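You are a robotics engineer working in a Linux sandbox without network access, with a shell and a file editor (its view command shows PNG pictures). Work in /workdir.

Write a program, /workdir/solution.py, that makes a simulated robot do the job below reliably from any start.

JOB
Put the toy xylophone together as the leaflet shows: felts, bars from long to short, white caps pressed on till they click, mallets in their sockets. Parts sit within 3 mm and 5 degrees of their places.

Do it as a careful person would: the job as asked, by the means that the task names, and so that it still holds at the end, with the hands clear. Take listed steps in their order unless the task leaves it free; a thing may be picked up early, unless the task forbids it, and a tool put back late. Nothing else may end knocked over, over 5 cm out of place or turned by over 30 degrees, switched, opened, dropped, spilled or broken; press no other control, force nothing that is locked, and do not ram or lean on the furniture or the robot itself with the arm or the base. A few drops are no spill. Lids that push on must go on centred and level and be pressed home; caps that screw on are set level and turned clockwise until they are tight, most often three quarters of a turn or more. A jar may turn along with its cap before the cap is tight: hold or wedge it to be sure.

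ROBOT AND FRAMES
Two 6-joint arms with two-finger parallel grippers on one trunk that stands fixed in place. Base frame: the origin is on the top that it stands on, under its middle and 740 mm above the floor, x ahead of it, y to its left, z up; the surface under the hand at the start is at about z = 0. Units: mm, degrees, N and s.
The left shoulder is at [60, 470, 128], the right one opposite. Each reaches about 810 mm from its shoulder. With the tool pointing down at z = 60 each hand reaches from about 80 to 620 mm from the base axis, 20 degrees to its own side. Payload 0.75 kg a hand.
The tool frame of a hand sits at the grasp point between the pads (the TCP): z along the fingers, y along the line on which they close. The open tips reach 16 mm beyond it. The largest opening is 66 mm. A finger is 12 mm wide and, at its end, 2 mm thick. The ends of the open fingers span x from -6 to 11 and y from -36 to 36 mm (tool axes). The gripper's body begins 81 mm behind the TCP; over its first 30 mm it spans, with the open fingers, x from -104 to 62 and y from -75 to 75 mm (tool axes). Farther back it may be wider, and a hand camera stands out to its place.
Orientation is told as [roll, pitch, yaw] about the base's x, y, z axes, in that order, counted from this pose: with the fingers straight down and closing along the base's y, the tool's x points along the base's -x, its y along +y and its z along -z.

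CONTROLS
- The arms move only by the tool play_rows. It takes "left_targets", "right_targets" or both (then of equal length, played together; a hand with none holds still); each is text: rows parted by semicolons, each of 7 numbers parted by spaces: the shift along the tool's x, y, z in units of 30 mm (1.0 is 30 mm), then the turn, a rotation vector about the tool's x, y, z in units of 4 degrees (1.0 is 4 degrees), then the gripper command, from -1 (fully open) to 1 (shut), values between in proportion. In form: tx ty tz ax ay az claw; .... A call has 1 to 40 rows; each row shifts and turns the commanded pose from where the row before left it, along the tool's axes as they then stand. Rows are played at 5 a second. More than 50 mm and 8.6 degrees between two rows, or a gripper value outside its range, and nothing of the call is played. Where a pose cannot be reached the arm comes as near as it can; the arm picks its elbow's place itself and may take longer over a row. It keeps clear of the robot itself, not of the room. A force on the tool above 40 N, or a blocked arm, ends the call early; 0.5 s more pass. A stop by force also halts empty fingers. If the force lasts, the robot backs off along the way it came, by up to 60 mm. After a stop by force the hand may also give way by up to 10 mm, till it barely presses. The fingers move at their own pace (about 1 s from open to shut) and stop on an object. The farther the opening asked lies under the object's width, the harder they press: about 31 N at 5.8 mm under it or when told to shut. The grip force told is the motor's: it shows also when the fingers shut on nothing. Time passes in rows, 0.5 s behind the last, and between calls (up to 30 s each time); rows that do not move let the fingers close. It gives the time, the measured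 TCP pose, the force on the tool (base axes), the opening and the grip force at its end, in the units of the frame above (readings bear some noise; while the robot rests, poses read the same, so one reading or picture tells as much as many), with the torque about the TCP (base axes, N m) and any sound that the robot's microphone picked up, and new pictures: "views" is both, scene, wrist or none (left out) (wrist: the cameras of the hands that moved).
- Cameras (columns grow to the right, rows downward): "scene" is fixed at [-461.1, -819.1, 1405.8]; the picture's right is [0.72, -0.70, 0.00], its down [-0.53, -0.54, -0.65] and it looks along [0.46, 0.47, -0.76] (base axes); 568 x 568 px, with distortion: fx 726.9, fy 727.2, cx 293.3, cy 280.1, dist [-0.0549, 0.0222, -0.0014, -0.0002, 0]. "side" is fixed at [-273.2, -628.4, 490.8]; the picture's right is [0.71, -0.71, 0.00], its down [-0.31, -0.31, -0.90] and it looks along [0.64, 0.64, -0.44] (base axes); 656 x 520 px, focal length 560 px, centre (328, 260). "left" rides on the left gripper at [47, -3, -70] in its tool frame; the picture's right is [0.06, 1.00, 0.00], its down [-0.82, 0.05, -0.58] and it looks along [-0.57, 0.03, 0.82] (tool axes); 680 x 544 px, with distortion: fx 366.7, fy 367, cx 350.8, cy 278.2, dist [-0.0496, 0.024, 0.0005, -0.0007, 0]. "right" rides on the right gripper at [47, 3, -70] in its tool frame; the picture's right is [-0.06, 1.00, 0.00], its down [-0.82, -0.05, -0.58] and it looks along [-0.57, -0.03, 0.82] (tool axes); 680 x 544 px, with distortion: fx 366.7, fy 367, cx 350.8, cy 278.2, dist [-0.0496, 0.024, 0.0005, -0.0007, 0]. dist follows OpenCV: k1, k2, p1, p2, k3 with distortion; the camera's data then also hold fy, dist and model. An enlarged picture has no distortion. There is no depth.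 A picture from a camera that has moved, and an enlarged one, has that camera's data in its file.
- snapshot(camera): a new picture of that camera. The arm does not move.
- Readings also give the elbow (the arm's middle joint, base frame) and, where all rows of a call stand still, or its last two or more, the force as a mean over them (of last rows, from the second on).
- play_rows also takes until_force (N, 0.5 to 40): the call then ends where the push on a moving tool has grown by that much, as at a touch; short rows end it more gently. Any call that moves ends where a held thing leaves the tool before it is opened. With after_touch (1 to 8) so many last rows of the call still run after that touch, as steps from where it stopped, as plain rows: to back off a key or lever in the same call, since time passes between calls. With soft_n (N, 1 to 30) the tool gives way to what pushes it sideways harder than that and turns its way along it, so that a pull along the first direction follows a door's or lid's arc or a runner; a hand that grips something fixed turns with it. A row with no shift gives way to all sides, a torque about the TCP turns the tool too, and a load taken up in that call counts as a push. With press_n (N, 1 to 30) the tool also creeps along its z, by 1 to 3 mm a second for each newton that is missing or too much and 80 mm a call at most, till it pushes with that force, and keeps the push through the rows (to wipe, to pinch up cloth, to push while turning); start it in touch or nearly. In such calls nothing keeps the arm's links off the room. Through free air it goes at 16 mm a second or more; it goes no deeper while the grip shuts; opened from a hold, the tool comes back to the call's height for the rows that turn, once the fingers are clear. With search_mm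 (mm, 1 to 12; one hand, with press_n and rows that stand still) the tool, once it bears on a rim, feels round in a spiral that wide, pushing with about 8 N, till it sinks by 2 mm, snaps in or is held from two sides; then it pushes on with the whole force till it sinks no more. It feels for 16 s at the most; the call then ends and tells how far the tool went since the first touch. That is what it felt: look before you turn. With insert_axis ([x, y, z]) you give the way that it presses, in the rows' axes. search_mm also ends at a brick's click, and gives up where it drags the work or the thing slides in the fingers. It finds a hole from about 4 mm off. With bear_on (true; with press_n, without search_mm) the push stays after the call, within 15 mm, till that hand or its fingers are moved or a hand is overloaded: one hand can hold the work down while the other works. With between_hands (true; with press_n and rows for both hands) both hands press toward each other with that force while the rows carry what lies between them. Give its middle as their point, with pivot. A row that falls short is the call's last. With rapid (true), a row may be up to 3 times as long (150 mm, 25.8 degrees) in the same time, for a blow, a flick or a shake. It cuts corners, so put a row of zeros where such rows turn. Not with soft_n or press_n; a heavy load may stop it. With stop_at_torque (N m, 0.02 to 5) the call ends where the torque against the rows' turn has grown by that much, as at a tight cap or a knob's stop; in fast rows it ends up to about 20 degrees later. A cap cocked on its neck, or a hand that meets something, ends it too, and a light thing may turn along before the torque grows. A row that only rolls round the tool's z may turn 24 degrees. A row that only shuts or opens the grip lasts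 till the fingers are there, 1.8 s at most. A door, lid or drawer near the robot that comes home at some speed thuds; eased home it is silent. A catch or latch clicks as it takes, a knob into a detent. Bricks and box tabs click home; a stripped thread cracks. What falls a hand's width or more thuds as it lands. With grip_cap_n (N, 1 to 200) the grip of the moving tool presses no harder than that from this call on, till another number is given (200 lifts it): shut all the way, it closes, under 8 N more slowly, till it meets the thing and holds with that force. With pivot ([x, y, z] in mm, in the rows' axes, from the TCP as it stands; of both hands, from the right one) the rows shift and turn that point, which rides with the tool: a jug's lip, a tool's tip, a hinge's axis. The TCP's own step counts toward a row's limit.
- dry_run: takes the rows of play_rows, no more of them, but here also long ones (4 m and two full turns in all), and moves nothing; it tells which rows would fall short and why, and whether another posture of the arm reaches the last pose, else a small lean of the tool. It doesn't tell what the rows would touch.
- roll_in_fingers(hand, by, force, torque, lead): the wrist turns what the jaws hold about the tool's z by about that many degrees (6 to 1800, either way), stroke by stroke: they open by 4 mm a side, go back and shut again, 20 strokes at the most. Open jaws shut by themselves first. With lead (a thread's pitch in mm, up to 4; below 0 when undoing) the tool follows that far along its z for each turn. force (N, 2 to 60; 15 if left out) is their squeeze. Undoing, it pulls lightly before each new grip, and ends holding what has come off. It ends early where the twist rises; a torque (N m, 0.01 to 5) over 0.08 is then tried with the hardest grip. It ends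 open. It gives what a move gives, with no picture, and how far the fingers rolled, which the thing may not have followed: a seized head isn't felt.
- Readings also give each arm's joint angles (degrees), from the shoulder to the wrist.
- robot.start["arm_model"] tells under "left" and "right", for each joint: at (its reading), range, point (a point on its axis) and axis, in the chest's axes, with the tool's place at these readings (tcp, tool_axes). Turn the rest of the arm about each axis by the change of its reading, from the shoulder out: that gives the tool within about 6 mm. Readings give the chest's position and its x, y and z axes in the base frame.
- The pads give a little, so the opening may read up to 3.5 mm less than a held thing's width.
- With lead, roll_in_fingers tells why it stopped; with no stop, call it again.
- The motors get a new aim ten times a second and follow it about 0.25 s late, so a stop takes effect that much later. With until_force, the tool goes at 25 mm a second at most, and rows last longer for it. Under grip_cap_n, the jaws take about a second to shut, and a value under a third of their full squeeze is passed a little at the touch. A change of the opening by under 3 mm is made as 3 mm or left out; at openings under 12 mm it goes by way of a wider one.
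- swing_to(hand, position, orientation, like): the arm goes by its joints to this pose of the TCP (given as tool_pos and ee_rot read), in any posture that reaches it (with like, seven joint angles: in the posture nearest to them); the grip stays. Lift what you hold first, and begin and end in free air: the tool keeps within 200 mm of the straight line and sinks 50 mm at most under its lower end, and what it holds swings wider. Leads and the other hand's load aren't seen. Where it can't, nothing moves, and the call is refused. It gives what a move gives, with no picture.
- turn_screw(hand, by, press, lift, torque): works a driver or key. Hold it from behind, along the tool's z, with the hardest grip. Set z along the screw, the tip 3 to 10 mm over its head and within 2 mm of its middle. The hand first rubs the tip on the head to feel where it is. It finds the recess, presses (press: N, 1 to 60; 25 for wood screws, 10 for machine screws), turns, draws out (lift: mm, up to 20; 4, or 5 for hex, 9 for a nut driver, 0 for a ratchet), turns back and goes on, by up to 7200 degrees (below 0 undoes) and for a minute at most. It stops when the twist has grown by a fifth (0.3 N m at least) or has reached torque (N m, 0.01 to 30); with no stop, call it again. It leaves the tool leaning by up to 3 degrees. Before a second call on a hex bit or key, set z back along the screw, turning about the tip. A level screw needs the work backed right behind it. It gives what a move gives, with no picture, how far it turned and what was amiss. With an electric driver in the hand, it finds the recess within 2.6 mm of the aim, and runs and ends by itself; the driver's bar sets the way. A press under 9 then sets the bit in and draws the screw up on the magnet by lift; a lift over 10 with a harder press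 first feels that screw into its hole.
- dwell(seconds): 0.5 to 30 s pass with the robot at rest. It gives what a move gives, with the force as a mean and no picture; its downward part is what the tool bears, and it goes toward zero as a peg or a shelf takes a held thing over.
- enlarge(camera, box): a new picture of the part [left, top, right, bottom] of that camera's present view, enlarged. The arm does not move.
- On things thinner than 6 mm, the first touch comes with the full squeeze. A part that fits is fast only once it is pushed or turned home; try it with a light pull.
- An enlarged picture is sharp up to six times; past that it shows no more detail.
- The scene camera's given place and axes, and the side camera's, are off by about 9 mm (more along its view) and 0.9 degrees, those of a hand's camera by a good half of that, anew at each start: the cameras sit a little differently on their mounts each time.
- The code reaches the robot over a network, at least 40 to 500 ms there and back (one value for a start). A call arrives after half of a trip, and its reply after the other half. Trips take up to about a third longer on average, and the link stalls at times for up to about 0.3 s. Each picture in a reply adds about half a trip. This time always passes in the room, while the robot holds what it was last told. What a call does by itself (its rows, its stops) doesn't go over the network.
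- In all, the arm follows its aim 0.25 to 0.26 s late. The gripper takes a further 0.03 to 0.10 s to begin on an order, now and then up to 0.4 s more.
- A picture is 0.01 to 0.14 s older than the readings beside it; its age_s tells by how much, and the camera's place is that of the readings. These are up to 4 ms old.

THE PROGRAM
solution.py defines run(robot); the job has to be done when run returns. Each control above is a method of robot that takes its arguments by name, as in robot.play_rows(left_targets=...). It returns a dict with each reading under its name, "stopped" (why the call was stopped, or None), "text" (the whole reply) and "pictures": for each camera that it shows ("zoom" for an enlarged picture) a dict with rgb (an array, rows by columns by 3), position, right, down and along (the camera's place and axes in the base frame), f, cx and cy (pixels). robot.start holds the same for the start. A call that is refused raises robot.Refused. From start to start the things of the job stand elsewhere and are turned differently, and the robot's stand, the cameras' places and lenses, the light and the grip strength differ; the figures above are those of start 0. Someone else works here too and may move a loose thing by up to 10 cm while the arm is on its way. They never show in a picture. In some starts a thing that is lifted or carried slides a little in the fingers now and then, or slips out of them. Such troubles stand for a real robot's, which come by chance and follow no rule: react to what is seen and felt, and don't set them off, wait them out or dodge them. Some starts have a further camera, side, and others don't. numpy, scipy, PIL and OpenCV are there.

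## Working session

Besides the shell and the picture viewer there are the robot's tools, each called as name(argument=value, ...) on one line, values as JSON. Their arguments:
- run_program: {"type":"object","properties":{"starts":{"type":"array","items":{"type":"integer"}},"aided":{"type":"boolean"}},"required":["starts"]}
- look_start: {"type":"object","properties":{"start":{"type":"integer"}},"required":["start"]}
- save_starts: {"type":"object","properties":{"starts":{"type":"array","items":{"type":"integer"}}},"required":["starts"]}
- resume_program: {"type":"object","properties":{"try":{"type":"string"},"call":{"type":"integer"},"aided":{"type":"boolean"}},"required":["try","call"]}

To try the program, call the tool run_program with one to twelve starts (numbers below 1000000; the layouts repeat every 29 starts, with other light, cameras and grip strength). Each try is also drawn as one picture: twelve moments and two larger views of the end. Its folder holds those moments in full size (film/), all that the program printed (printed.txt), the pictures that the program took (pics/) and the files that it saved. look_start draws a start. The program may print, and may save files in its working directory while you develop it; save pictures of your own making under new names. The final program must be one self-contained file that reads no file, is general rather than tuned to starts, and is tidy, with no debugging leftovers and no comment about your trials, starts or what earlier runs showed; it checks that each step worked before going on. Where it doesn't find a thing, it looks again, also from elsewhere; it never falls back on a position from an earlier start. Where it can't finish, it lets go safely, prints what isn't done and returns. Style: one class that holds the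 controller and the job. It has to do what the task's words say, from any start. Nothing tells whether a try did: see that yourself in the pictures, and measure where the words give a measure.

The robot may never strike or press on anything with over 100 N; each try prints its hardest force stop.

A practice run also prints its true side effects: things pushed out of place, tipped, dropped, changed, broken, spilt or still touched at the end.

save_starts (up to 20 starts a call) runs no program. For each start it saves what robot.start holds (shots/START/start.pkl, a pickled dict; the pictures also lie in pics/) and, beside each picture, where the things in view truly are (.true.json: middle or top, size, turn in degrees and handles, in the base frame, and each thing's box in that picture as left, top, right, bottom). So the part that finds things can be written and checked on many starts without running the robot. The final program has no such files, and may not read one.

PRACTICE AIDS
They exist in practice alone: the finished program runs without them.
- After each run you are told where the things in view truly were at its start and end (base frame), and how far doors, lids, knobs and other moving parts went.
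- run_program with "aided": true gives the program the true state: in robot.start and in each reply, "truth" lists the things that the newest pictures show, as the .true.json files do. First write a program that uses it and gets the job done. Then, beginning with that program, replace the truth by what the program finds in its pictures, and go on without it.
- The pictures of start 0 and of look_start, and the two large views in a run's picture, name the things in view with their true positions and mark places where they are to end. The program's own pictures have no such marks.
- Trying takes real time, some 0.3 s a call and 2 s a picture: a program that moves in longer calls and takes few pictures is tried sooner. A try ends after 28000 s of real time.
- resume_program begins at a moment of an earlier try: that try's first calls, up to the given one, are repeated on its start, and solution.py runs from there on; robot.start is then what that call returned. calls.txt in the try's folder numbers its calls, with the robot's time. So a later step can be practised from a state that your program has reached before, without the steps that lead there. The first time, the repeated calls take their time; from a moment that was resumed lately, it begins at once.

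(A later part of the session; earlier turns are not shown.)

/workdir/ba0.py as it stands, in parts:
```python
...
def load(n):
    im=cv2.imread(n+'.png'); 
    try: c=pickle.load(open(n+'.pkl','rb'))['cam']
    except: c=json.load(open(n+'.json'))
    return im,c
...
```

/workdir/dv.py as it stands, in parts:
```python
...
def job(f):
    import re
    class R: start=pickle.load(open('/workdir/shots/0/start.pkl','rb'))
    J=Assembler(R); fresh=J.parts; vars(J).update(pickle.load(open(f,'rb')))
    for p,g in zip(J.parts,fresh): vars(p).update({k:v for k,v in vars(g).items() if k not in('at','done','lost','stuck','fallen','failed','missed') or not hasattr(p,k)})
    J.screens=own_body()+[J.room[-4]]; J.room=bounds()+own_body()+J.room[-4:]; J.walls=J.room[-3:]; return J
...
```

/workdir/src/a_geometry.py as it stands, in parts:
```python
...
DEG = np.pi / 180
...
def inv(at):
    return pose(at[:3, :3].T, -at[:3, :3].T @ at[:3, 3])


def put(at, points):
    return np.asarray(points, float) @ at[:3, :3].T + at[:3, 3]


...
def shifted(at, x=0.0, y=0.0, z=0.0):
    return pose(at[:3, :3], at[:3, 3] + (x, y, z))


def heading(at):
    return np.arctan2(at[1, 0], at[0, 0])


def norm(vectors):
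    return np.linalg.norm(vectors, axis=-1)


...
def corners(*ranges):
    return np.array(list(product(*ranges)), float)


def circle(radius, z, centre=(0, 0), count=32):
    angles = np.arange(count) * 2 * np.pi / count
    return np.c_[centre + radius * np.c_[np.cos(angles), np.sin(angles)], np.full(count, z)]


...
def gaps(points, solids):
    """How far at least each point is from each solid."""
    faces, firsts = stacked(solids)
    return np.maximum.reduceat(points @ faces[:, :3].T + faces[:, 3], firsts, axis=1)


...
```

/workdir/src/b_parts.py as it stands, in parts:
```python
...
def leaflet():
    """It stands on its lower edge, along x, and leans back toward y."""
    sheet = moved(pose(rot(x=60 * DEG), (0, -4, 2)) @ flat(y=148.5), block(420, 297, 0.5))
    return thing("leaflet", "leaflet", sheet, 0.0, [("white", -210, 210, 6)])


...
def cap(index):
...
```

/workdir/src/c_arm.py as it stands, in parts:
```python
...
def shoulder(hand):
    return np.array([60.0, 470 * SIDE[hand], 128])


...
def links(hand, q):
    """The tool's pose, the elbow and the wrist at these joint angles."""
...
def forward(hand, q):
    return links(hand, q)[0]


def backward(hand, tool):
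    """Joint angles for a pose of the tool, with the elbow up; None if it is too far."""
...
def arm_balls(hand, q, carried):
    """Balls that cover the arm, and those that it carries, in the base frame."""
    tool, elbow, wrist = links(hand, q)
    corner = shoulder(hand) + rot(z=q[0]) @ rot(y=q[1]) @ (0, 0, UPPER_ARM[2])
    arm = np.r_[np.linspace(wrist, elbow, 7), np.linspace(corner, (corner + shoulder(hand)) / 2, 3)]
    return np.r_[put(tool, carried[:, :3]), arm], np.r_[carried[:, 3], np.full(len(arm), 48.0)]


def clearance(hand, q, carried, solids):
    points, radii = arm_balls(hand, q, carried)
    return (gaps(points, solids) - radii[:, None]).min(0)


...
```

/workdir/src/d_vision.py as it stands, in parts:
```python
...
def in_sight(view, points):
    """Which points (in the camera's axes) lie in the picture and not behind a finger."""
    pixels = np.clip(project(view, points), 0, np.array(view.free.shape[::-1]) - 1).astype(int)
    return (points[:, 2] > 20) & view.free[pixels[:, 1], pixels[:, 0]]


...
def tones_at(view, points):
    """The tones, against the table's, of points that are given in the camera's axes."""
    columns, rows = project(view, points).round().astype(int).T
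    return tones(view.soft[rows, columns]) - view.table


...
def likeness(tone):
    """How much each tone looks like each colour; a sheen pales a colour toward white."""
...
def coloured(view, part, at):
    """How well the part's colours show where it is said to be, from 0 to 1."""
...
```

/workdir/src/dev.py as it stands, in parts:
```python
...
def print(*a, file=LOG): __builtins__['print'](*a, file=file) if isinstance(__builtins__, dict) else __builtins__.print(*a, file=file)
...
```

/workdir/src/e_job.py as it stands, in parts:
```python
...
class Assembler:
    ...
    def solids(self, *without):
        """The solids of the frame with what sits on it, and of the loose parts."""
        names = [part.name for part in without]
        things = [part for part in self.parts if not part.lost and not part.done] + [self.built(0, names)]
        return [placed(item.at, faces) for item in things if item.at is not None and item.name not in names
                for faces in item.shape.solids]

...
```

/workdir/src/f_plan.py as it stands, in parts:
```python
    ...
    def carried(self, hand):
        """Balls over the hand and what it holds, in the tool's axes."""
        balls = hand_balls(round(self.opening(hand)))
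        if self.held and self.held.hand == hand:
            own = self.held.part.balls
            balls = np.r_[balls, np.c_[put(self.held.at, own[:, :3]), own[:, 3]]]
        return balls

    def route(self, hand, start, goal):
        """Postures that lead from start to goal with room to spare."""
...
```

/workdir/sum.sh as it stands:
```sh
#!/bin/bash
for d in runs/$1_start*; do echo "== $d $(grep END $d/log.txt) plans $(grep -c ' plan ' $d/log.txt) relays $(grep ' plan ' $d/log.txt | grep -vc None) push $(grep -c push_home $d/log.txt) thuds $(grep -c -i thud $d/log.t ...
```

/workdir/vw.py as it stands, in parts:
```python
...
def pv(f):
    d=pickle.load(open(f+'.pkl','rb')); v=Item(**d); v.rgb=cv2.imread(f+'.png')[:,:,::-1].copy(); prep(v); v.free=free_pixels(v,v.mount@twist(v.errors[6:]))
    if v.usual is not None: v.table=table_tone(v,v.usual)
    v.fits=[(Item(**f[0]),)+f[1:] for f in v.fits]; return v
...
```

run_program(starts=[158,130,122,88,131,126])

```text
start 158: the program ran to its end; ended at 1329 s after 1325 calls; force stops 0; side effects: none; picture: runs/054_start158/film.png
truly, at the start (base frame, mm): xylophone frame middle [313.0, 32.0, 28.0], turned -94.0 degrees; felt strip middle [456.0, 40.0, 13.0], turned -90.0 degrees; felt strip middle [504.0, 40.0, 13.0], turned -90.0 degrees; red xylophone bar middle [308.0, -285.0, 5.0], turned -81.0 degrees; orange xylophone bar middle [337.0, 388.0, 5.0], turned -81.0 degrees; yellow xylophone bar middle [94.0, -215.0, 5.0], turned 52.0 degrees; green xylophone bar middle [218.0, 365.0, 5.0], turned -177.0 degrees; teal xylophone bar middle [571.0, 348.0, 5.0], turned 76.0 degrees; blue xylophone bar middle [224.0, -283.0, 5.0], turned -95.0 degrees; purple xylophone bar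 middle [149.0, -30.0, 5.0], turned 82.0 degrees; pink xylophone bar middle [391.0, -313.0, 5.0], turned 118.0 degrees; wooden mallet middle [490.0, -272.0, 15.0], turned 162.0 degrees; wooden mallet middle [532.0, -286.0, 15.0], turned -18.0 degrees; pin cap middle [323.0, 498.0, 7.0], turned 122.0 degrees; pin cap middle [435.0, 262.0, 7.0], turned 16.0 degrees; pin cap middle [247.0, 270.0, 7.0], turned 115.0 degrees
truly, at the end (base frame, mm): xylophone frame middle [337.0, 38.0, 28.0], turned -102.0 degrees; felt strip middle [301.0, 61.0, 33.0], turned -99.0 degrees; felt strip middle [379.0, 44.0, 33.0], turned -105.0 degrees; red xylophone bar middle [367.0, 182.0, 40.0], turned 168.0 degrees; orange xylophone bar middle [360.0, 144.0, 40.0], turned 167.0 degrees; yellow xylophone bar middle [352.0, 108.0, 40.0], turned 168.0 degrees; green xylophone bar middle [345.0, 70.0, 40.0], turned -12.0 degrees; teal xylophone bar middle [336.0, 33.0, 40.0], turned 168.0 degrees; blue xylophone bar middle [328.0, -4.0, 40.0], turned -12.0 degrees; purple xylophone bar middle [320.0, -41.0, 40.0], turned -12.0 degrees; pink xylophone bar middle [312.0, -78.0, 40.0], turned 168.0 degrees; wooden mallet middle [490.0, -272.0, 15.0], turned 162.0 degrees; wooden mallet middle [532.0, -286.0, 15.0], turned -18.0 degrees; pin cap middle [320.0, 191.0, 53.0], turned -54.0 degrees; pin cap middle [435.0, 262.0, 7.0], turned 16.0 degrees; pin cap middle [297.0, 41.0, 53.0], turned -93.0 degrees
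done 15

start 130: the program ran to its end; ended at 3183 s after 2667 calls; force stops 1, the hardest at 55 N; side effects: none; picture: runs/054_start130/film.png
truly, at the start (base frame, mm): xylophone frame middle [280.0, -12.0, 28.0], turned -90.0 degrees; felt strip middle [412.0, 10.0, 13.0], turned -87.0 degrees; felt strip middle [459.0, 12.0, 13.0], turned -87.0 degrees; red xylophone bar middle [269.0, -355.0, 5.0], turned -93.0 degrees; orange xylophone bar middle [319.0, 287.0, 5.0], turned -82.0 degrees; yellow xylophone bar middle [172.0, -337.0, 5.0], turned -88.0 degrees; green xylophone bar middle [27.0, 328.0, 5.0], turned 22.0 degrees; teal xylophone bar middle [278.0, 452.0, 5.0], turned -15.0 degrees; blue xylophone bar middle [52.0, -146.0, 5.0], turned -12.0 degrees; purple xylophone bar middle [166.0, 24.0, 5.0], turned -98.0 degrees; pink xylophone bar middle [332.0, -409.0, 5.0], turned -72.0 degrees; wooden mallet middle [420.0, -291.0, 15.0], turned -177.0 degrees; wooden mallet middle [465.0, -288.0, 15.0], turned 3.0 degrees; pin cap middle [457.0, 321.0, 7.0], turned -101.0 degrees; pin cap middle [391.0, 381.0, 7.0], turned -75.0 degrees; pin cap middle [257.0, 316.0, 7.0], turned 24.0 degrees
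truly, at the end (base frame, mm): xylophone frame middle [279.0, -7.0, 28.0], turned -89.0 degrees; felt strip middle [238.0, 6.0, 33.0], turned -86.0 degrees; felt strip middle [319.0, 8.0, 33.0], turned -92.0 degrees; red xylophone bar middle [277.0, 141.0, 40.0], turned -180.0 degrees; orange xylophone bar middle [278.0, 103.0, 40.0], turned 1.0 degrees; yellow xylophone bar middle [278.0, 65.0, 40.0], turned 1.0 degrees; green xylophone bar middle [278.0, 26.0, 40.0], turned 1.0 degrees; teal xylophone bar middle [278.0, -12.0, 40.0], turned -179.0 degrees; blue xylophone bar middle [279.0, -50.0, 40.0], turned -180.0 degrees; purple xylophone bar middle [281.0, -88.0, 40.0], turned -180.0 degrees; pink xylophone bar middle [280.0, -126.0, 40.0], turned 1.0 degrees; wooden mallet middle [420.0, -291.0, 15.0], turned -177.0 degrees; wooden mallet middle [465.0, -288.0, 15.0], turned 3.0 degrees; pin cap middle [457.0, 321.0, 7.0], turned -101.0 degrees; pin cap middle [229.0, 139.0, 53.0], turned -99.0 degrees; pin cap middle [257.0, 316.0, 7.0], turned 24.0 degrees
done 11

start 122: the program ran to its end; ended at 1639 s after 1581 calls; force stops 0; side effects: none; picture: runs/054_start122/film.png
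truly, at the start (base frame, mm): xylophone frame middle [324.0, 56.0, 28.0], turned -88.0 degrees; felt strip middle [452.0, 45.0, 13.0], turned -86.0 degrees; felt strip middle [500.0, 49.0, 13.0], turned -86.0 degrees; red xylophone bar middle [303.0, -281.0, 5.0], turned -69.0 degrees; orange xylophone bar middle [332.0, 397.0, 5.0], turned -87.0 degrees; yellow xylophone bar middle [402.0, -247.0, 5.0], turned -82.0 degrees; green xylophone bar middle [212.0, 302.0, 5.0], turned -92.0 degrees; teal xylophone bar middle [416.0, 338.0, 5.0], turned -68.0 degrees; blue xylophone bar middle [120.0, -140.0, 5.0], turned 172.0 degrees; purple xylophone bar middle [118.0, 290.0, 5.0], turned -74.0 degrees; pink xylophone bar middle [120.0, 31.0, 5.0], turned 10.0 degrees; wooden mallet middle [464.0, -227.0, 15.0], turned 180.0 degrees; wooden mallet middle [509.0, -227.0, 15.0], turned 0.0 degrees; pin cap middle [638.0, 351.0, 7.0], turned 91.0 degrees; pin cap middle [479.0, 230.0, 7.0], turned -118.0 degrees; pin cap middle [453.0, 439.0, 7.0], turned 56.0 degrees
truly, at the end (base frame, mm): xylophone frame middle [327.0, 54.0, 28.0], turned -89.0 degrees; felt strip middle [286.0, 66.0, 33.0], turned -85.0 degrees; felt strip middle [367.0, 68.0, 33.0], turned -92.0 degrees; red xylophone bar middle [323.0, 201.0, 40.0], turned -177.0 degrees; orange xylophone bar middle [324.0, 163.0, 40.0], turned 2.0 degrees; yellow xylophone bar middle [325.0, 125.0, 40.0], turned 3.0 degrees; green xylophone bar middle [326.0, 88.0, 40.0], turned -179.0 degrees; teal xylophone bar middle [327.0, 50.0, 40.0], turned 1.0 degrees; blue xylophone bar middle [328.0, 12.0, 40.0], turned -178.0 degrees; purple xylophone bar middle [328.0, -26.0, 40.0], turned -178.0 degrees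; pink xylophone bar middle [330.0, -65.0, 40.0], turned -179.0 degrees; wooden mallet middle [464.0, -227.0, 15.0], turned 180.0 degrees; wooden mallet middle [509.0, -227.0, 15.0], turned 0.0 degrees; pin cap middle [285.0, 87.0, 53.0], turned 2.0 degrees; pin cap middle [479.0, 230.0, 7.0], turned -118.0 degrees; pin cap middle [279.0, 162.0, 53.0], turned 101.0 degrees
done 15

start 88: the program ran to its end; ended at 1249 s after 1127 calls; force stops 0; side effects: none; picture: runs/054_start88/film.png
truly, at the start (base frame, mm): xylophone frame middle [343.0, 26.0, 28.0], turned -94.0 degrees; felt strip middle [459.0, 27.0, 13.0], turned -89.0 degrees; felt strip middle [507.0, 27.0, 13.0], turned -89.0 degrees; red xylophone bar middle [631.0, -299.0, 5.0], turned -47.0 degrees; orange xylophone bar middle [589.0, 480.0, 5.0], turned -117.0 degrees; yellow xylophone bar middle [159.0, -27.0, 5.0], turned -98.0 degrees; green xylophone bar middle [224.0, 313.0, 5.0], turned 160.0 degrees; teal xylophone bar middle [314.0, 483.0, 5.0], turned -39.0 degrees; blue xylophone bar middle [106.0, -258.0, 5.0], turned -119.0 degrees; purple xylophone bar middle [165.0, 112.0, 5.0], turned -172.0 degrees; pink xylophone bar middle [300.0, -326.0, 5.0], turned 86.0 degrees; wooden mallet middle [468.0, -241.0, 15.0], turned 180.0 degrees; wooden mallet middle [512.0, -241.0, 15.0], turned 0.0 degrees; pin cap middle [400.0, 480.0, 7.0], turned -128.0 degrees; pin cap middle [446.0, 202.0, 7.0], turned 172.0 degrees; pin cap middle [223.0, 187.0, 7.0], turned -65.0 degrees
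truly, at the end (base frame, mm): xylophone frame middle [342.0, 29.0, 28.0], turned -94.0 degrees; felt strip middle [303.0, 44.0, 33.0], turned -90.0 degrees; felt strip middle [384.0, 40.0, 33.0], turned -97.0 degrees; red xylophone bar middle [351.0, 175.0, 40.0], turned 176.0 degrees; orange xylophone bar middle [347.0, 138.0, 40.0], turned -3.0 degrees; yellow xylophone bar middle [347.0, 100.0, 40.0], turned -3.0 degrees; green xylophone bar middle [345.0, 62.0, 40.0], turned -4.0 degrees; teal xylophone bar middle [340.0, 24.0, 40.0], turned 176.0 degrees; blue xylophone bar middle [339.0, -13.0, 40.0], turned -3.0 degrees; purple xylophone bar middle [336.0, -52.0, 40.0], turned 177.0 degrees; pink xylophone bar middle [335.0, -91.0, 40.0], turned -4.0 degrees; wooden mallet middle [468.0, -241.0, 15.0], turned 180.0 degrees; wooden mallet middle [512.0, -241.0, 15.0], turned 0.0 degrees; pin cap middle [303.0, 179.0, 53.0], turned 4.0 degrees; pin cap middle [215.0, -22.0, 7.0], turned 115.0 degrees; pin cap middle [223.0, 187.0, 7.0], turned -65.0 degrees
done 15

start 131: the program ran to its end; ended at 2219 s after 1708 calls; force stops 0; side effects: none; picture: runs/054_start131/film.png
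truly, at the start (base frame, mm): xylophone frame middle [342.0, 118.0, 28.0], turned -91.0 degrees; felt strip middle [444.0, 114.0, 13.0], turned -93.0 degrees; felt strip middle [492.0, 112.0, 13.0], turned -93.0 degrees; red xylophone bar middle [263.0, -173.0, 5.0], turned -75.0 degrees; orange xylophone bar middle [451.0, 469.0, 5.0], turned 155.0 degrees; yellow xylophone bar middle [410.0, -153.0, 5.0], turned -86.0 degrees; green xylophone bar middle [230.0, 524.0, 5.0], turned 161.0 degrees; teal xylophone bar middle [506.0, 614.0, 5.0], turned -135.0 degrees; blue xylophone bar middle [145.0, -138.0, 5.0], turned 64.0 degrees; purple xylophone bar middle [183.0, 270.0, 5.0], turned 96.0 degrees; pink xylophone bar middle [357.0, -206.0, 5.0], turned -95.0 degrees; wooden mallet middle [475.0, -192.0, 15.0], turned -168.0 degrees; wooden mallet middle [519.0, -182.0, 15.0], turned 12.0 degrees; pin cap middle [602.0, 568.0, 7.0], turned 111.0 degrees; pin cap middle [455.0, 354.0, 7.0], turned -149.0 degrees; pin cap middle [590.0, 510.0, 7.0], turned -164.0 degrees
truly, at the end (base frame, mm): xylophone frame middle [341.0, 118.0, 28.0], turned -90.0 degrees; felt strip middle [301.0, 131.0, 33.0], turned 93.0 degrees; felt strip middle [382.0, 132.0, 33.0], turned -94.0 degrees; red xylophone bar middle [342.0, 264.0, 40.0], turned 179.0 degrees; orange xylophone bar middle [342.0, 228.0, 40.0], turned 0.0 degrees; yellow xylophone bar middle [342.0, 189.0, 40.0], turned -1.0 degrees; green xylophone bar middle [342.0, 152.0, 40.0], turned 180.0 degrees; teal xylophone bar middle [341.0, 113.0, 40.0], turned 0.0 degrees; blue xylophone bar middle [340.0, 75.0, 40.0], turned 179.0 degrees; purple xylophone bar middle [340.0, 37.0, 40.0], turned 0.0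 degrees; pink xylophone bar middle [340.0, 0.0, 40.0], turned 179.0 degrees; wooden mallet middle [475.0, -192.0, 15.0], turned -168.0 degrees; wooden mallet middle [519.0, -182.0, 15.0], turned 12.0 degrees; pin cap middle [294.0, 265.0, 53.0], turned 47.0 degrees; pin cap middle [455.0, 354.0, 7.0], turned -149.0 degrees; pin cap middle [296.0, 227.0, 53.0], turned 91.0 degrees
done 15

start 126: the program ran to its end; ended at 1689 s after 1413 calls; force stops 0; side effects: none; picture: runs/054_start126/film.png
truly, at the start (base frame, mm): xylophone frame middle [280.0, -12.0, 28.0], turned -90.0 degrees; felt strip middle [406.0, -10.0, 13.0], turned -90.0 degrees; felt strip middle [454.0, -10.0, 13.0], turned -90.0 degrees; red xylophone bar middle [65.0, -268.0, 5.0], turned -94.0 degrees; orange xylophone bar middle [294.0, 289.0, 5.0], turned -90.0 degrees; yellow xylophone bar middle [355.0, -344.0, 5.0], turned -91.0 degrees; green xylophone bar middle [26.0, 266.0, 5.0], turned 18.0 degrees; teal xylophone bar middle [366.0, 306.0, 5.0], turned -72.0 degrees; blue xylophone bar middle [137.0, -179.0, 5.0], turned -79.0 degrees; purple xylophone bar middle [108.0, 62.0, 5.0], turned -128.0 degrees; pink xylophone bar middle [265.0, -354.0, 5.0], turned -124.0 degrees; wooden mallet middle [414.0, -318.0, 15.0], turned -177.0 degrees; wooden mallet middle [458.0, -316.0, 15.0], turned 3.0 degrees; pin cap middle [203.0, 250.0, 7.0], turned 23.0 degrees; pin cap middle [581.0, 417.0, 7.0], turned 6.0 degrees; pin cap middle [383.0, 161.0, 7.0], turned -36.0 degrees
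truly, at the end (base frame, mm): xylophone frame middle [303.0, -6.0, 28.0], turned -98.0 degrees; felt strip middle [266.0, 15.0, 33.0], turned -95.0 degrees; felt strip middle [346.0, 4.0, 33.0], turned -101.0 degrees; red xylophone bar middle [323.0, 140.0, 40.0], turned -8.0 degrees; orange xylophone bar middle [319.0, 102.0, 40.0], turned 172.0 degrees; yellow xylophone bar middle [313.0, 65.0, 40.0], turned -9.0 degrees; green xylophone bar middle [307.0, 28.0, 40.0], turned -8.0 degrees; teal xylophone bar middle [303.0, -10.0, 40.0], turned -9.0 degrees; blue xylophone bar middle [297.0, -47.0, 40.0], turned -8.0 degrees; purple xylophone bar middle [292.0, -85.0, 40.0], turned -8.0 degrees; pink xylophone bar middle [287.0, -122.0, 40.0], turned -8.0 degrees; wooden mallet middle [414.0, -318.0, 15.0], turned -177.0 degrees; wooden mallet middle [458.0, -316.0, 15.0], turned 3.0 degrees; pin cap middle [266.0, 33.0, 53.0], turned 77.0 degrees; pin cap middle [276.0, 147.0, 53.0], turned -137.0 degrees; pin cap middle [151.0, 3.0, 7.0], turned -78.0 degrees
done 15
```

```bash
cd /workdir && ./sum.sh 054 26
```

```text
== runs/054_start122 END call 1581 done 15 plans 27 relays 2 push 0 thuds 0
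  pick_out felt 2 [42, 43, 44, 45] True (([505.3,  51.3,  12. ]), ([ 0., -0.,  1.]))
TUCKED yellow bar call 456 pic 66
  eaves -5.0 
TUCKED teal bar call 582 pic 77
  eaves -5.0 rough
UNSEATED orange bar call 786 pic 95
  pick_out frame [99, 100, 101, 102] True (([331.2,  58.6,  -0.9]), ([0., 0., 1.]))
TROUBLE cap 1 call 827 pic 103 the red bar is no longer seen on its pins
  pick_out red bar [105, 106, 107, 108] True (([333.4, 224.3,  31.3]), ([-0.3, -0. ,  1. ]))
TROUBLE red bar call 885 pic 111 the orange bar is no longer seen on its pins
  pick_out orange bar [117, 118, 119, 120] True (([287. ,   2.3,  15.4]), ([ 0. , -0.6,  0.8]))
  pluck orange bar
TROUBLE orange bar call 969 pic 120 it is tipped, and the fingers have no room at it
  pick_out orange bar [121, 122, 123, 124] True (([325.2, 165.6,  44.2]), ([0.1, 0.2, 1. ]))
TROUBLE orange bar call 991 pic 125 it is not where it was
  pick_out orange bar [126, 127, 128, 129] False (([325.2, 165.6,  44.2]), ([0.1, 0.2, 1. ]))
  pick_out orange bar [130, 131, 132, 133] False (([325.2, 165.6,  44.2]), ([0.1, 0.2, 1. ]))
  pick_out orange bar [134, 135, 136] True (([322.7, 163.1,  56.8]), ([0.1, 0.5, 0.9]))
TROUBLE orange bar call 1045 pic 138 it is not where it was
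  pick_out orange bar [139, 140, 141, 142] False (([319. , 165.1,  46.1]), ([0.1, 0.3, 0.9]))
  pick_out orange bar [143, 144, 145, 146] False (([319. , 165.1,  46.1]), ([0.1, 0.3, 0.9]))
  pick_out orange bar [147, 148, 149] False (([319. , 165.1,  46.1]), ([0.1, 0.3, 0.9]))
  pick_out orange bar [150, 151, 152] False (([319. , 165.1,  46.1]), ([0.1, 0.3, 0.9]))
  pick_out orange bar [153, 154, 155] False (([319. , 165.1,  46.1]), ([0.1, 0.3, 0.9]))
  pick_out orange bar [156, 157, 158] False (([319. , 165.1,  46.1]), ([0.1, 0.3, 0.9]))
  pick_out orange bar [159, 160, 161] False (([319. , 165.1,  46.1]), ([0.1, 0.3, 0.9]))
== runs/054_start126 END call 1413 done 15 plans 29 relays 1 push 2 thuds 0
TUCKED yellow bar call 485 pic 65
  eaves -5.0 
TUCKED teal bar call 623 pic 79
  eaves -5.0 rough
  pick_out frame [83, 84, 85, 86] True (([305.5,  -6.3,  -0. ]), ([ 0., -0.,  1.]))
TROUBLE teal bar call 670 pic 87 the red bar is no longer seen on its pins
  pick_out red bar [89, 90, 91, 92] True (([325.8, 129.6,  46.4]), ([-0. , -0.2,  1. ]))
TROUBLE red bar call 721 pic 94 the fingers did not close on it
UNSEATED green bar call 958 pic 116
TROUBLE cap 2 call 1021 pic 123 the green bar is no longer seen on its pins
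  pick_out green bar [125, 126, 127, 128] True (([299.9,  35.9,  50. ]), ([ 0. , -0.5,  0.8]))
  pluck green bar
  pick_out green bar [130, 131, 132, 133] True (([98.4, 68.8, 12.4]), ([-0. ,  1. , -0.1]))
  topple green bar
  pick_out green bar [134, 135, 136, 137] True (([106.3,  86. ,   2.9]), ([-0., -0.,  1.]))
== runs/054_start130 END call 2667 done 11 plans 27 relays 1 push 1 thuds 0
TROUBLE cap 8 call 129 pic 36 stopped: stopped (right hand): the force on the tool passed its limit at 55 N 
TUCKED yellow bar call 447 pic 62
  eaves -5.0 
TUCKED teal bar call 586 pic 76
  eaves -5.0 rough
UNSEATED yellow bar call 780 pic 94
  pick_out frame [98, 99, 100, 101] True (([280.5,  -8.7,  -0.3]), ([ 0., -0.,  1.]))
TROUBLE cap 1 call 827 pic 102 the red bar is no longer seen on its pins
  pick_out red bar [104, 105, 106, 107] True (([278.9, 128.6,  41.5]), ([-0. , -0.2,  1. ]))
TROUBLE red bar call 885 pic 109 the fingers did not close on it
TROUBLE red bar call 910 pic 112 the yellow bar is no longer seen on its pins
  pick_out yellow bar [118, 119, 120, 121] True (([292.9,  84.2,  43.7]), ([-0. ,  0.9,  0.3]))
  pluck yellow bar
  pick_out yellow bar [123, 124, 125, 126] True (([87.5, 80. , 11.5]), ([-0.,  1., -0.]))
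  topple yellow bar
  pick_out yellow bar [127, 128, 129, 130] True (([78. , 70. ,  3.9]), ([0., 0., 1.]))
TROUBLE yellow bar call 1090 pic 132 stopped: stopped (left hand): the held thing left the tool; the commanded pose is now the measured one
  pick_out yellow bar [133, 134, 135, 136] True (([94.1, 79. ,  6.1]), ([-0., -0.,  1.]))
TROUBLE cap 2 call 1220 pic 146 it is not where it was
  pick_out cap 2 [147, 148, 149, 150] True (([658. , 362.5,   3.6]), ([0., 0., 1.]))
  pick_out cap 2 [151, 152, 153, 154, 155] True (([657.4, 361.6,   3.5]), ([0., 0., 1.]))
TROUBLE cap 2 call 1254 pic 156 it is not where it was
  pick_out cap 2 [157, 158, 159, 160] False (([657.4, 361.6,   3.5]), ([0., 0., 1.]))
  pick_out cap 2 [161, 162, 163] False (([657.4, 361.6,   3.5]), ([0., 0., 1.]))
  pick_out cap 2 [164, 165, 166] False (([657.4, 361.6,   3.5]), ([0., 0., 1.]))
  pick_out cap 2 [167, 168, 169] False (([657.4, 361.6,   3.5]), ([0., 0., 1.]))
== runs/054_start131 END call 1708 done 15 plans 32 relays 1 push 0 thuds 0
  pick_out felt 2 [39, 40, 41, 42] True (([488.5, 115.5,  13.3]), ([ 0., -0.,  1.]))
TUCKED yellow bar call 379 pic 63
  eaves -5.0 
TUCKED teal bar call 511 pic 74
  eaves -5.0 rough
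TROUBLE teal bar call 530 pic 77 the green bar is no longer seen on its pins
  pick_out green bar [79, 80, 81, 82] True (([338.3, 142.6,  40.9]), ([0., 0., 1.]))
UNSEATED yellow bar call 806 pic 104
TROUBLE cap 2 call 869 pic 111 the yellow bar is no longer seen on its pins
  pick_out yellow bar [113, 114, 115, 116] True (([334. , 190.3,  58.2]), ([-0.1,  0.7,  0.7]))
  pluck yellow bar
TROUBLE yellow bar call 928 pic 116 the fingers did not close on it
  pick_out yellow bar [117, 118, 119, 120] True (([341.4, 187.2,  48.8]), ([0., 1., 0.]))
  pluck yellow bar
  pick_out yellow bar [122, 123, 124, 125] True (([170.3,  15.4,  12.3]), ([-0.,  1., -0.]))
  topple yellow bar
  pick_out yellow bar [126, 127, 128, 129] True (([181.1,  33.7,   3.8]), ([-0.,  0.,  1.]))
TROUBLE yellow bar call 1060 pic 132 the green bar is no longer seen on its pins
TROUBLE yellow bar call 1203 pic 141 it does not go on
TROUBLE yellow bar call 1303 pic 148 it is not seen in its place
  pick_out yellow bar [149, 150, 151, 152] True (([336.4, 191.3,  47.2]), ([-0.1,  0.1,  1. ]))
  pick_out green bar [157, 158, 159, 160] True (([337.3, 162.2,  40.2]), ([0., 0., 1.]))
TROUBLE green bar call 1400 pic 163 the yellow bar is no longer seen on its pins
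  pick_out yellow bar [165, 166, 167, 168] True (([334.9, 197.2,  48.5]), ([ 0.1, -0.1,  1. ]))
TROUBLE yellow bar call 1454 pic 170 the fingers did not close on it
== runs/054_start158 END call 1325 done 15 plans 27 relays 2 push 0 thuds 0
TUCKED yellow bar call 407 pic 62
  eaves -5.0 
TUCKED teal bar call 537 pic 73
  eaves -5.0 rough
  pick_out frame [77, 78, 79, 80] False (([311.8,  30.8,   0. ]), ([-0.,  0.,  1.]))
  pick_out frame [81, 82, 83] True (([336.9,  34.5,   0.3]), ([0., 0., 1.]))
UNSEATED green bar call 764 pic 99
  pick_out frame [103, 104, 105, 106] True (([336.1,  34.7,   0.4]), ([0., 0., 1.]))
TROUBLE cap 1 call 809 pic 107 the red bar is no longer seen on its pins
  pick_out red bar [109, 110, 111, 112] True (([365.9, 169.9,  45.5]), ([0. , 0.2, 1. ]))
TROUBLE red bar call 864 pic 114 the fingers did not close on it
TROUBLE red bar call 885 pic 117 the green bar is no longer seen on its pins
  pick_out green bar [123, 124, 125, 126] False (([341.7,  68.9,  39.8]), ([0., 0., 1.]))
  pick_out green bar [127, 128, 129, 130] True (([352.7,  89.6,  46.5]), ([-0. ,  0.7, -0.7]))
  pluck green bar
  pick_out green bar [132, 133, 134, 135] True (([111.6,   7. ,  10.3]), ([0., 1., 0.]))
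  topple green bar
  pick_out green bar [136, 137, 138, 139] True (([97.4, 10.5,  3.6]), ([ 0., -0.,  1.]))
== runs/054_start88 END call 1127 done 15 plans 26 relays 1 push 0 thuds 0
  pick_out felt 2 [42, 43, 44, 45] True (([513.8,  31.9,  12.7]), ([-0., -0.,  1.]))
NO TUCK yellow bar
STAGING FAILED it is not where it was
  pick_out teal bar [81, 82, 83, 84] True (([288.4, 425.9,   4.5]), ([0., 0., 1.]))
UNSEATED yellow bar call 795 pic 102
TROUBLE cap 1 call 814 pic 105 the yellow bar is no longer seen on its pins
  pick_out yellow bar [107, 108, 109, 110] True (([349.4,  96.2,  50.1]), ([ 0. , -0.2,  1. ]))
TROUBLE yellow bar call 865 pic 112 the fingers did not close on it
```

```bash
cd /workdir && L=runs/054_start130/log.txt; grep -n "^survey" $L | sed 's/array//g; s/, .., / /g' | cut -c1-900; awk '/^survey/{f=1;next} f{print; if(++n>26)exit}' $L | cut -c1-230; grep -n -A12 "^PART 11" $L | cut -c1-160; grep "plan cap" $L | cut -c1-140; python vw.py 0.7 3 054_start130:35 054_start130:36 054_start130:37 054_start130:145 054_start130:146 054_start130:156
```

```text
6:survey [('felt 1' ([414.,  12.])), ('felt 2' ([462.,  14.])), ('red bar' ([ 270., -354.])), ('orange bar' ([320., 292.])), ('yellow bar' ([ 176., -336.])), ('green bar' ([ 28., 330.])), ('teal bar' ([280., 454.])), ('blue bar' ([  52., -144.])), ('purple bar' ([168.,  26.])), ('pink bar' ([ 332., -406.])), ('cap 1' ([390., 384.])), ('cap 2' ([658., 362.])), ('cap 3' ([422., 340.])), ('cap 4' ([456., 324.])), ('cap 5' ([258., 320.])), ('cap 6' ([498., 300.])), ('cap 7' ([174., 298.])), ('cap 8' ([368.,  74.])), ('mallet 1' ([ 420., -274.])), ('mallet 2' ([ 464., -272.]))] 674.0 572.0
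PART 17 cap 8 call 110 t 133.5 23:41:48
  make_room cap 8
  plan cap 8 right cost 8.4 lean 15 at [368.  74.   7.] stop None
   fit 35 part  3 share 0.86 n 53 d [0. 0. 0.] [ 1.8 -0.9  0.2] sd [0.4  0.4  2.96 0.18 0.18 0.96]
   115 play_rows w 26.0 F [-5.5, -7.5, -1.1] [365.   43.6 114.9]
   fit 36 part  3 share 0.80 n 107 d [-0.1 -0.  -0.5] [-0.3  0.4  0.3] sd [0.38 0.37 2.84 0.09 0.15 0.76]
   glide right [369.5  66.   22.1] entry 0 end -1.4 miss [-0.1 -0.5] ang [-0.03 -0.04 -0.09] q [ 59.3  53.9  44.6   3.3  68.8 140. ]
      z  [23.5 20.3 15.5  8.7  5.9  3.6 -1.4]
      lag [-9.2 -6.4 -5.2 -6.  -5.4 -5.3 -8.3]
      xy [0.5 0.2 0.9 1.1 0.7 0.4 0.5]
      Fz [2.3 1.8 3.5 3.7 3.7 2.8 3.2]
   125 play_rows w 13.0 F [0.7, -1.5, 4.0] [369.5  65.6  20.7]
  eaves 12.8 
   EXTRA 129 {'stopped': 'stopped (right hand): the force on the tool passed its limit at 55 N (the readings are from after the stop); the commanded pose is now the measured one', 'stopped (right hand)': 'the force on the tool pas
TROUBLE cap 8 call 129 pic 36 stopped: stopped (right hand): the force on the tool passed its limit at 55 N (the readings are from after the stop); the commanded pose is now the measured one
cap 8: stopped: stopped (right hand): the force on the tool passed its limit at 55 N (the readings are from after the stop); the commanded pose is now the measured one
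  recover True 13.0 [371.   85.3 153.6]
   fit 37 part  3 share 0.75 n 67 d [ 0.3 -0.5  0. ] [-0.  -0.7 -0.4] sd [0.62 1.01 0.7  0.17 0.13 0.81]
   fit 37 part  4 share 0.81 n 105 d [-1.5 -6.2 -0. ] [ 0.6 -1.2 -1.2] sd [0.84 0.99 1.47 0.09 0.08 0.95]
   glide right [138.4  -7.5  16.6] entry 9 end 4.0 miss [0.3 0.7] ang [ 0.16 -0.12  0.06] q [73.4 31.8 86.3 17.9 66.3 62.2]
      z  [33.4 27.8 21.4 16.3 13.9 11.5  9.7  8.5  6.4  4.2  4.   4. ]
      lag [-3.2 -2.9 -3.3 -3.4 -2.9 -3.3 -3.1 -2.3 -2.4 -2.6 -0.8 -3.3]
      xy [0.5 0.8 1.2 0.4 0.6 0.5 0.4 0.7 0.3 0.4 0.3 0.3]
      Fz [3.3 3.8 3.1 3.7 3.7 3.1 3.4 3.9 3.4 2.6 8.  5.2]
   146 play_rows w 23.0 F [-0.6, 0.5, 4.5] [138.4  -7.7  20.6]
   150 play_rows w 66.0 F [-1.3, 0.3, -5.2] [139.1  -7.6  96.7]
  make_room cap 8
635:PART 11 cap 2 call 1216 t 1228.2 23:56:42
636-  plan cap 2 left cost 7.5 lean 30 at [658. 362.   7.] stop None
637-   fit 146 part  3 share 0.86 n 76 d [ 0.  -0.  -0.1] [-2.  -1.4 -0.2] sd [0.39 0.39 2.96 0.32 0.16 0.94]
638-   fit 146 part  4 share 0.86 n 76 d [ 0.  -0.  -0.1] [-1.9 -1.4 -0.2] sd [0.39 0.39 2.96 0.32 0.16 0.94]
639-   fit 146 part  3 share 0.86 n 76 d [ 0.  -0.  -0.1] [-2.   6.6 -0.2] sd [0.39 0.39 2.96 0.33 0.16 0.94]
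640-   fit 146 part  3 share 0.06 n 5 d [-0. -0.  0.] [-1.9  5.1  0. ] sd [0.4  0.4  3.   2.04 0.57 1.  ]
641-   fit 146 part  4 share 0.86 n 77 d [ 0.1 -0.2 -0.1] [ 0.2  0.6 -0.6] sd [0.88 0.94 3.91 0.61 0.21 2.12]
642-   fit 146 part  4 share 0.08 n 7 d [-0.  0.  0.] [ 0.1 -1.7  0.4] sd [1.   1.   3.99 1.43 1.41 2.85]
643-   fit 146 part  4 share 0.14 n 9 d [-0. -0.  0.] [0.1 3.6 0.2] sd [1.   1.   3.99 1.36 1.43 2.93]
644-TROUBLE cap 2 call 1220 pic 146 it is not where it was
645-cap 2: it is not where it was
646-  recover False 65.8 [600.3 347.  101.4]
647-   1221 play_rows w 65.8 F [-9.4, 3.8, 0.7] [600.6 346.9 101.1]
  plan cap 8 right cost 8.4 lean 15 at [368.  74.   7.] stop None
  plan cap 1 left cost 2.2 lean 0 at [390. 384.   7.] stop None
  plan cap 1 left cost 4.7 lean 15 at [156.8   9.4   7. ] stop None
  plan cap 2 left cost 7.5 lean 30 at [658. 362.   7.] stop None
  plan cap 2 left cost 10.4 lean 31 at [657.4 361.6   3.5] stop None
```

View /workdir/v/m.png

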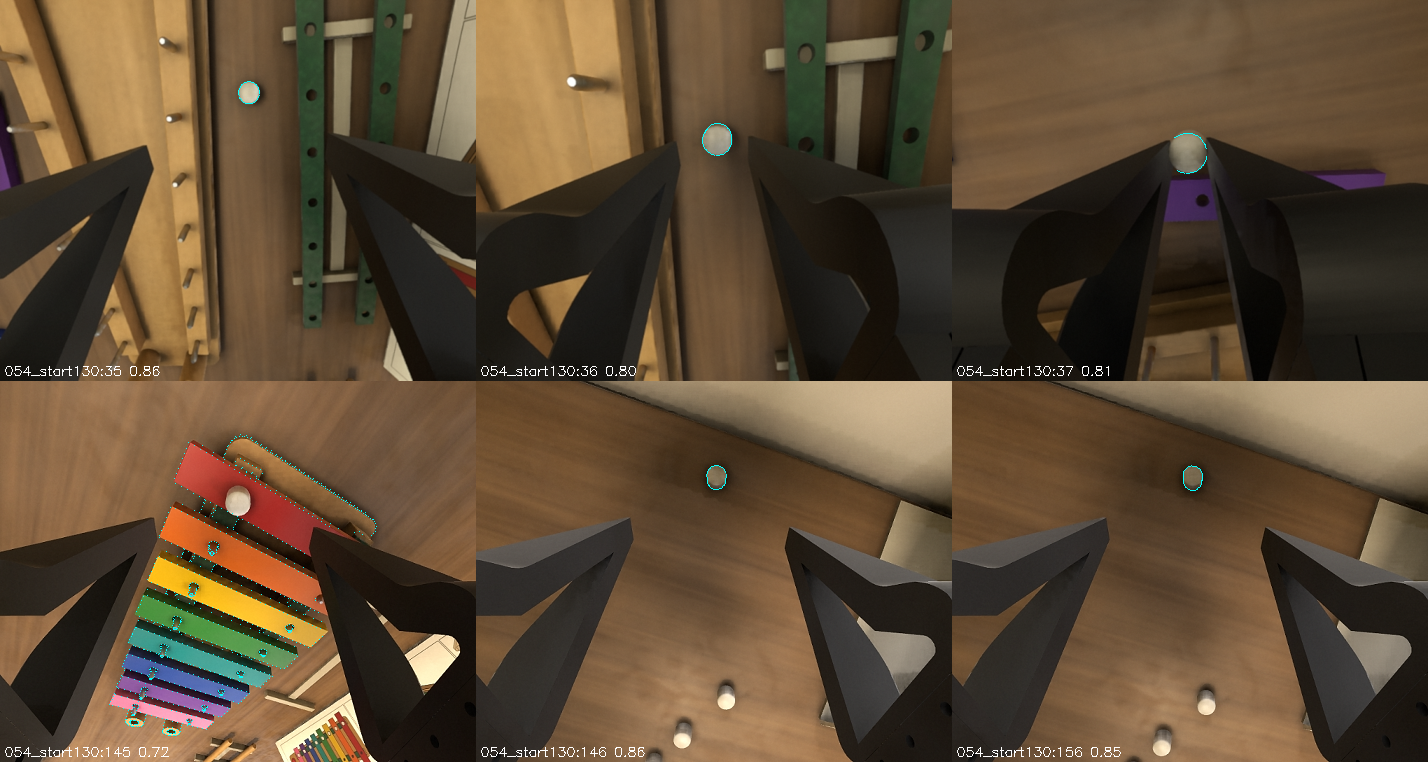

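```bash
cd /workdir && grep "EXTRA 129" runs/054_start130/log.txt | cut -c1-900; sed -n 124,133p runs/054_start130/calls.txt; grep -l "passed its limit" runs/0[345]*/log.txt runs/04[3-9]*/printed.txt runs/050*/printed.txt; grep -h "TROUBLE.*passed its limit" runs/0[345]*/log.txt | cut -c1-130; python - <<'E'
from vw import *
for n in (146,156,35,36):
    v=pv('runs/054_start130/p%03d'%n); f=max(v.fits,key=lambda f:f[3]); at=f[1]; c=cap(0)
    spots=corners(np.linspace(-3,3,15),(-4.2,4.2),(2.3,)); t=tones_at(v,put(inv(v.eye)@at,spots))
    print(n,'col %.2f'%coloured(v,c,at),np.median(t,0))
    for r in (14,18,25):
        L=put(inv(v.eye)@at,circle(r,-7)); L=L[in_sight(v,L)]; g=np.median(tones_at(v,L),0); print('  ring',r,g,'rel',np.median(t,0)-g,'like %.2f'%likeness(np.float32(t-g))['white'].mean())
J=job('runs/054_start130/t0129.pkl'); print(J.held.part.name)
E
```

```text
   EXTRA 129 {'stopped': 'stopped (right hand): the force on the tool passed its limit at 55 N (the readings are from after the stop); the commanded pose is now the measured one', 'stopped (right hand)': 'the force on the tool passed its limit at 55 N (the readings are from after the stop); the commanded pose is now the measured one'}
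124 157.8 s swing_to
125 159.2 s play_rows
126 160.1 s swing_to
127 161.0 s swing_to
128 162.0 s swing_to
129 164.6 s swing_to
130 166.0 s swing_to
131 167.2 s swing_to
132 168.3 s swing_to
133 168.4 s snapshot
runs/030_start48/log.txt
runs/054_start130/log.txt
TROUBLE cap 2 call 791 pic 106 stopped: stopped (left hand): the force on the tool passed its limit at 43 N (the readings are from
TROUBLE cap 2 call 832 pic 114 stopped: stopped (left hand): the force on the tool passed its limit at 44 N (the readings are from
TROUBLE cap 8 call 129 pic 36 stopped: stopped (right hand): the force on the tool passed its limit at 55 N (the readings are from
146 col 0.19 [ 0.21 -0.14 -0.08]
  ring 14 [-0.63  0.03  0.08] rel [ 0.84 -0.17 -0.16] like 0.99
  ring 18 [-0.56  0.02  0.07] rel [ 0.77 -0.17 -0.15] like 0.99
  ring 25 [-0.5   0.02  0.07] rel [ 0.71 -0.17 -0.15] like 0.99
156 col 0.09 [ 0.18 -0.13 -0.07]
  ring 14 [-0.62  0.03  0.08] rel [ 0.8  -0.16 -0.16] like 0.99
  ring 18 [-0.55  0.03  0.06] rel [ 0.73 -0.16 -0.13] like 0.98
  ring 25 [-0.5   0.02  0.07] rel [ 0.67 -0.16 -0.15] like 0.99
35 col 1.00 [ 0.83 -0.2  -0.19]
  ring 14 [ 0.07 -0.02 -0.02] rel [ 0.75 -0.17 -0.17] like 0.99
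  ring 18 [ 0.1  -0.02 -0.02] rel [ 0.73 -0.18 -0.17] like 0.99
  ring 25 [-0.01 -0.01 -0.01] rel [ 0.84 -0.19 -0.18] like 0.99
36 col 0.99 [ 0.65 -0.19 -0.2 ]
  ring 14 [-0.04 -0.02 -0.03] rel [ 0.69 -0.17 -0.17] like 0.99
  ring 18 [-0.01 -0.02 -0.03] rel [ 0.66 -0.17 -0.18] like 0.99
  ring 25 [-0.04 -0.01 -0.02] rel [ 0.69 -0.18 -0.18] like 0.99
cap 8
```

```bash
cd /workdir && sed -n 1,60p src/c_arm.py; python - <<'E'
from vw import *
J=job('runs/054_start130/t0129.pkl')
hand,goal,entry,lead,err,T=pickle.load(open('runs/054_start130/g0124.pkl','rb'))
tool=shifted(T[-1][0],12,0,74); q0=backward('right',tool)
J.reading=dict(J.reading); J.reading['right_grip_width']=13
hand,goal2,*_=pickle.load(open(sorted(glob.glob('runs/054_start130/g01[34]*.pkl'))[0],'rb'))
q1=backward('right',shifted(goal2,z=44))
print(q0/DEG,q1/DEG)
here=q0; solids=J.room+J.solids(); balls=J.carried('right')
for g in J.route('right',q0,q1):
    pieces=int(abs((g-here)/(30,30,30,50,40,100)).max()/DEG)+1
    for q in np.linspace(here,g,pieces+1)[1:]: print('way',q/DEG,forward('right',q)[:3,3])
    for q in np.linspace(here,g,8): c=clearance('right',q,balls,solids); print('   ',forward('right',q)[:3,3],'%.0f'%c.min(),c.argmin(),'elbow',links('right',q)[1])
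    here=g
for n in (32,33,34):
    v=pv('runs/054_start130/p%03d'%n); print(v.hand,forward(v.hand,v.q)[:3,3])
E
ls runs/054_start130/film
```

```text
# ---------------------------------------------------------------- arms

HANDS = ("left", "right")
SIDE = dict(left=1, right=-1)
UPPER_ARM, FOREARM, WRIST = np.array([59.55, 0, 300]), 300.0, 199.8
FLANGE = np.array([[0, 0, 1.0], [0, 1, 0], [-1, 0, 0]])
LOWEST = np.array([-174, -103, 3, -174, -104, -174]) * DEG
HIGHEST = np.array([174, 69, 177, 174, 125, 174]) * DEG
# Sections of a finger: z, from x, to x, from y, to y (y counted from the pad).
FINGER = ((16.5, -2, 8.5, 0, 2), (-25, -18, 17, 3, 17), (-45, -28, 26.5, 5, 25), (-60, -26, 26, 3, 28))


def shoulder(hand):
    return np.array([60.0, 470 * SIDE[hand], 128])


def mirror(hand):
    """Signs between the robot's joint readings and right-handed angles."""
    return np.array([-SIDE[hand], 1, 1, -SIDE[hand], 1, -SIDE[hand]])


def links(hand, q):
    """The tool's pose, the elbow and the wrist at these joint angles."""
    upper = rot(z=q[0]) @ rot(y=q[1])
    lower = upper @ rot(y=q[2] - np.pi / 2)
    elbow = shoulder(hand) + upper @ UPPER_ARM
    wrist = elbow + FOREARM * lower[:, 0]
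    last = lower @ rot(x=q[3]) @ rot(y=q[4]) @ rot(x=q[5])
    return pose(last @ FLANGE, wrist + WRIST * last[:, 0]), elbow, wrist


def forward(hand, q):
    return links(hand, q)[0]


def backward(hand, tool):
    """Joint angles for a pose of the tool, with the elbow up; None if it is too far."""
    x, y, z = tool[:3, 3] - WRIST * tool[:3, 2] - shoulder(hand)
    out, span, upper = np.hypot(x, y), np.sqrt(x * x + y * y + z * z), norm(UPPER_ARM)
    bend = (upper ** 2 + span ** 2 - FOREARM ** 2) / (2 * upper * span)
    if abs(bend) > 1:
        return None
    rise = np.arctan2(z, out) + np.arccos(bend)
    slope = np.arctan2(z - upper * np.sin(rise), out - upper * np.cos(rise))
    waist, lift = np.arctan2(y, x), np.arctan2(UPPER_ARM[2], UPPER_ARM[0]) - rise
    rest = (rot(z=waist) @ rot(y=-slope)).T @ tool[:3, :3] @ FLANGE.T
    return np.array([waist, lift, np.pi / 2 - slope - lift, np.arctan2(rest[1, 0], -rest[2, 0]),
                     np.arccos(np.clip(rest[0, 0], -1, 1)), np.arctan2(rest[0, 1], rest[0, 2])])


def leeway(q):
    """How many degrees a posture keeps from the nearest joint limit."""
    return -1.0 if q is None else min((q - LOWEST).min(), (HIGHEST - q).min()) / DEG


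def unfolded(q):
    """Whether a posture is well within the joints' ranges, with the hand out before the shoulder."""
    return leeway(q) > 8 and q[1] > -45 * DEG and q[4] > 0.2
[ 56.49  57.14  23.85   8.    86.4  147.42] [71.59 28.7  83.98 22.22 71.6  70.33]
way [ 49.71  55.03  26.9   18.17  81.48 146.82] [422.11  52.45 111.5 ]
    [381.35  65.51  94.67] 16 6 elbow [ 216.98 -232.95  240.75]
    [387.01  63.92  96.66] 16 6 elbow [ 220.62 -236.13  242.24]
    [392.72  62.25  98.8 ] 16 6 elbow [ 224.2  -239.37  243.73]
    [398.48  60.49 101.07] 15 6 elbow [ 227.71 -242.67  245.21]
    [404.3   58.63 103.48] 15 6 elbow [ 231.15 -246.03  246.7 ]
    [410.18  56.68 106.02] 15 6 elbow [ 234.52 -249.44  248.18]
    [416.11  54.62 108.69] 15 6 elbow [ 237.82 -252.91  249.65]
    [422.11  52.45 111.5 ] 15 6 elbow [ 241.05 -256.44  251.12]
way [ 27.69  30.09  32.02  20.45 103.62  80.62] [ 480.58 -172.62  315.23]
    [422.11  52.45 111.5 ] 15 6 elbow [ 241.05 -256.44  251.12]
    [440.69  23.88 143.29] 9 6 elbow [ 246.86 -272.64  268.29]
    [456.07  -6.5  174.36] 16 6 elbow [ 250.69 -289.55  284.91]
    [468.08 -38.34 204.59] 22 6 elbow [ 252.48 -306.91  300.92]
    [476.6  -71.26 233.89] 29 6 elbow [ 252.18 -324.5   316.26]
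    [ 481.54 -104.87  262.16] 34 6 elbow [ 249.78 -342.06  330.88]
    [ 482.87 -138.79  289.3 ] 40 6 elbow [ 245.31 -359.36  344.71]
    [ 480.58 -172.62  315.23] 45 6 elbow [ 238.81 -376.15  357.71]
way [49.64 29.4  58.   21.34 87.61 75.48] [338.53 -30.08 188.39]
way [71.59 28.7  83.98 22.22 71.6  70.33] [138.38  -7.49  60.59]
    [ 480.58 -172.62  315.23] 45 6 elbow [ 238.81 -376.15  357.71]
    [ 450.29 -122.98  280.5 ] 45 6 elbow [ 226.83 -357.62  358.41]
    [411.1 -79.6 244.3] 45 6 elbow [ 212.94 -340.59  359.1 ]
    [364.29 -44.25 207.15] 46 6 elbow [ 197.34 -325.24  359.79]
    [311.52 -18.46 169.62] 46 6 elbow [ 180.22 -311.75  360.48]
    [254.78  -3.35 132.29] 46 6 elbow [ 161.8  -300.25  361.17]
    [196.28   0.38  95.75] 36 37 elbow [ 142.31 -290.88  361.86]
    [138.38  -7.49  60.59] 28 19 elbow [ 122.   -283.74  362.54]
right [ 527.4 -513.5  175.5]
right [ 431.8 -259.6  162.7]
right [ 463.2 -368.5  231.3]
00_0s.png
01_78s.png
02_173s.png
03_332s.png
04_623s.png
05_853s.png
06_1051s.png
07_1436s.png
08_1961s.png
09_2412s.png
10_2818s.png
11_3183s.png
```

```bash
cd /workdir && python - <<'E'
from vw import *
J=job('runs/054_start130/t0129.pkl')
print(len(J.room),[len(s) for s in J.room], J.leaflet.at[:3,3], heading(J.leaflet.at)/DEG)
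J.reading=dict(J.reading); J.reading['right_grip_width']=13
solids=J.room+J.solids(); balls=J.carried('right')
for q in np.array([[56.49,57.14,23.85,8,86.4,147.42],[46.5,51.4,27.6,18.5,84.6,137.4]])*DEG:
    P,R=arm_balls('right',q,balls); G=gaps(P,solids)-R[:,None]; print(G.min(0)[:11]); print(P[G[:,6].argmin()], norm(links('right',q)[2]-shoulder('right')))
E
sed -n '/def own_body/,/def bounds/p' src/c_arm.py
```

```text
11 [1, 26, 26, 14, 10, 14, 14, 6, 1, 1, 1] [502.91   7.31   1.68] -89.82661060046517
[ 71.48 337.19  44.69 199.12 252.78 398.88  15.59 112.   213.89 457.81 193.11]
[ 129.56 -364.94  209.39] 602.1816071020373
[122.61 429.88  47.12 263.   302.24 484.51   9.3   76.4  150.08 515.33 187.63]
[ 140.69 -384.97  221.58] 599.6802598855921
def own_body():
    """Those parts of the robot that stand still."""
    pole = solid(np.r_[circle(34, 60, (0, 0), 8), circle(34, 700, (-220, 0), 8)])
    feet = [column(shoulder(hand)[:2], (62, 0), (62, 165)) for hand in HANDS]
    return [column((0, 0), (56, 0), (56, 100)), pole] + feet


def bounds():
```

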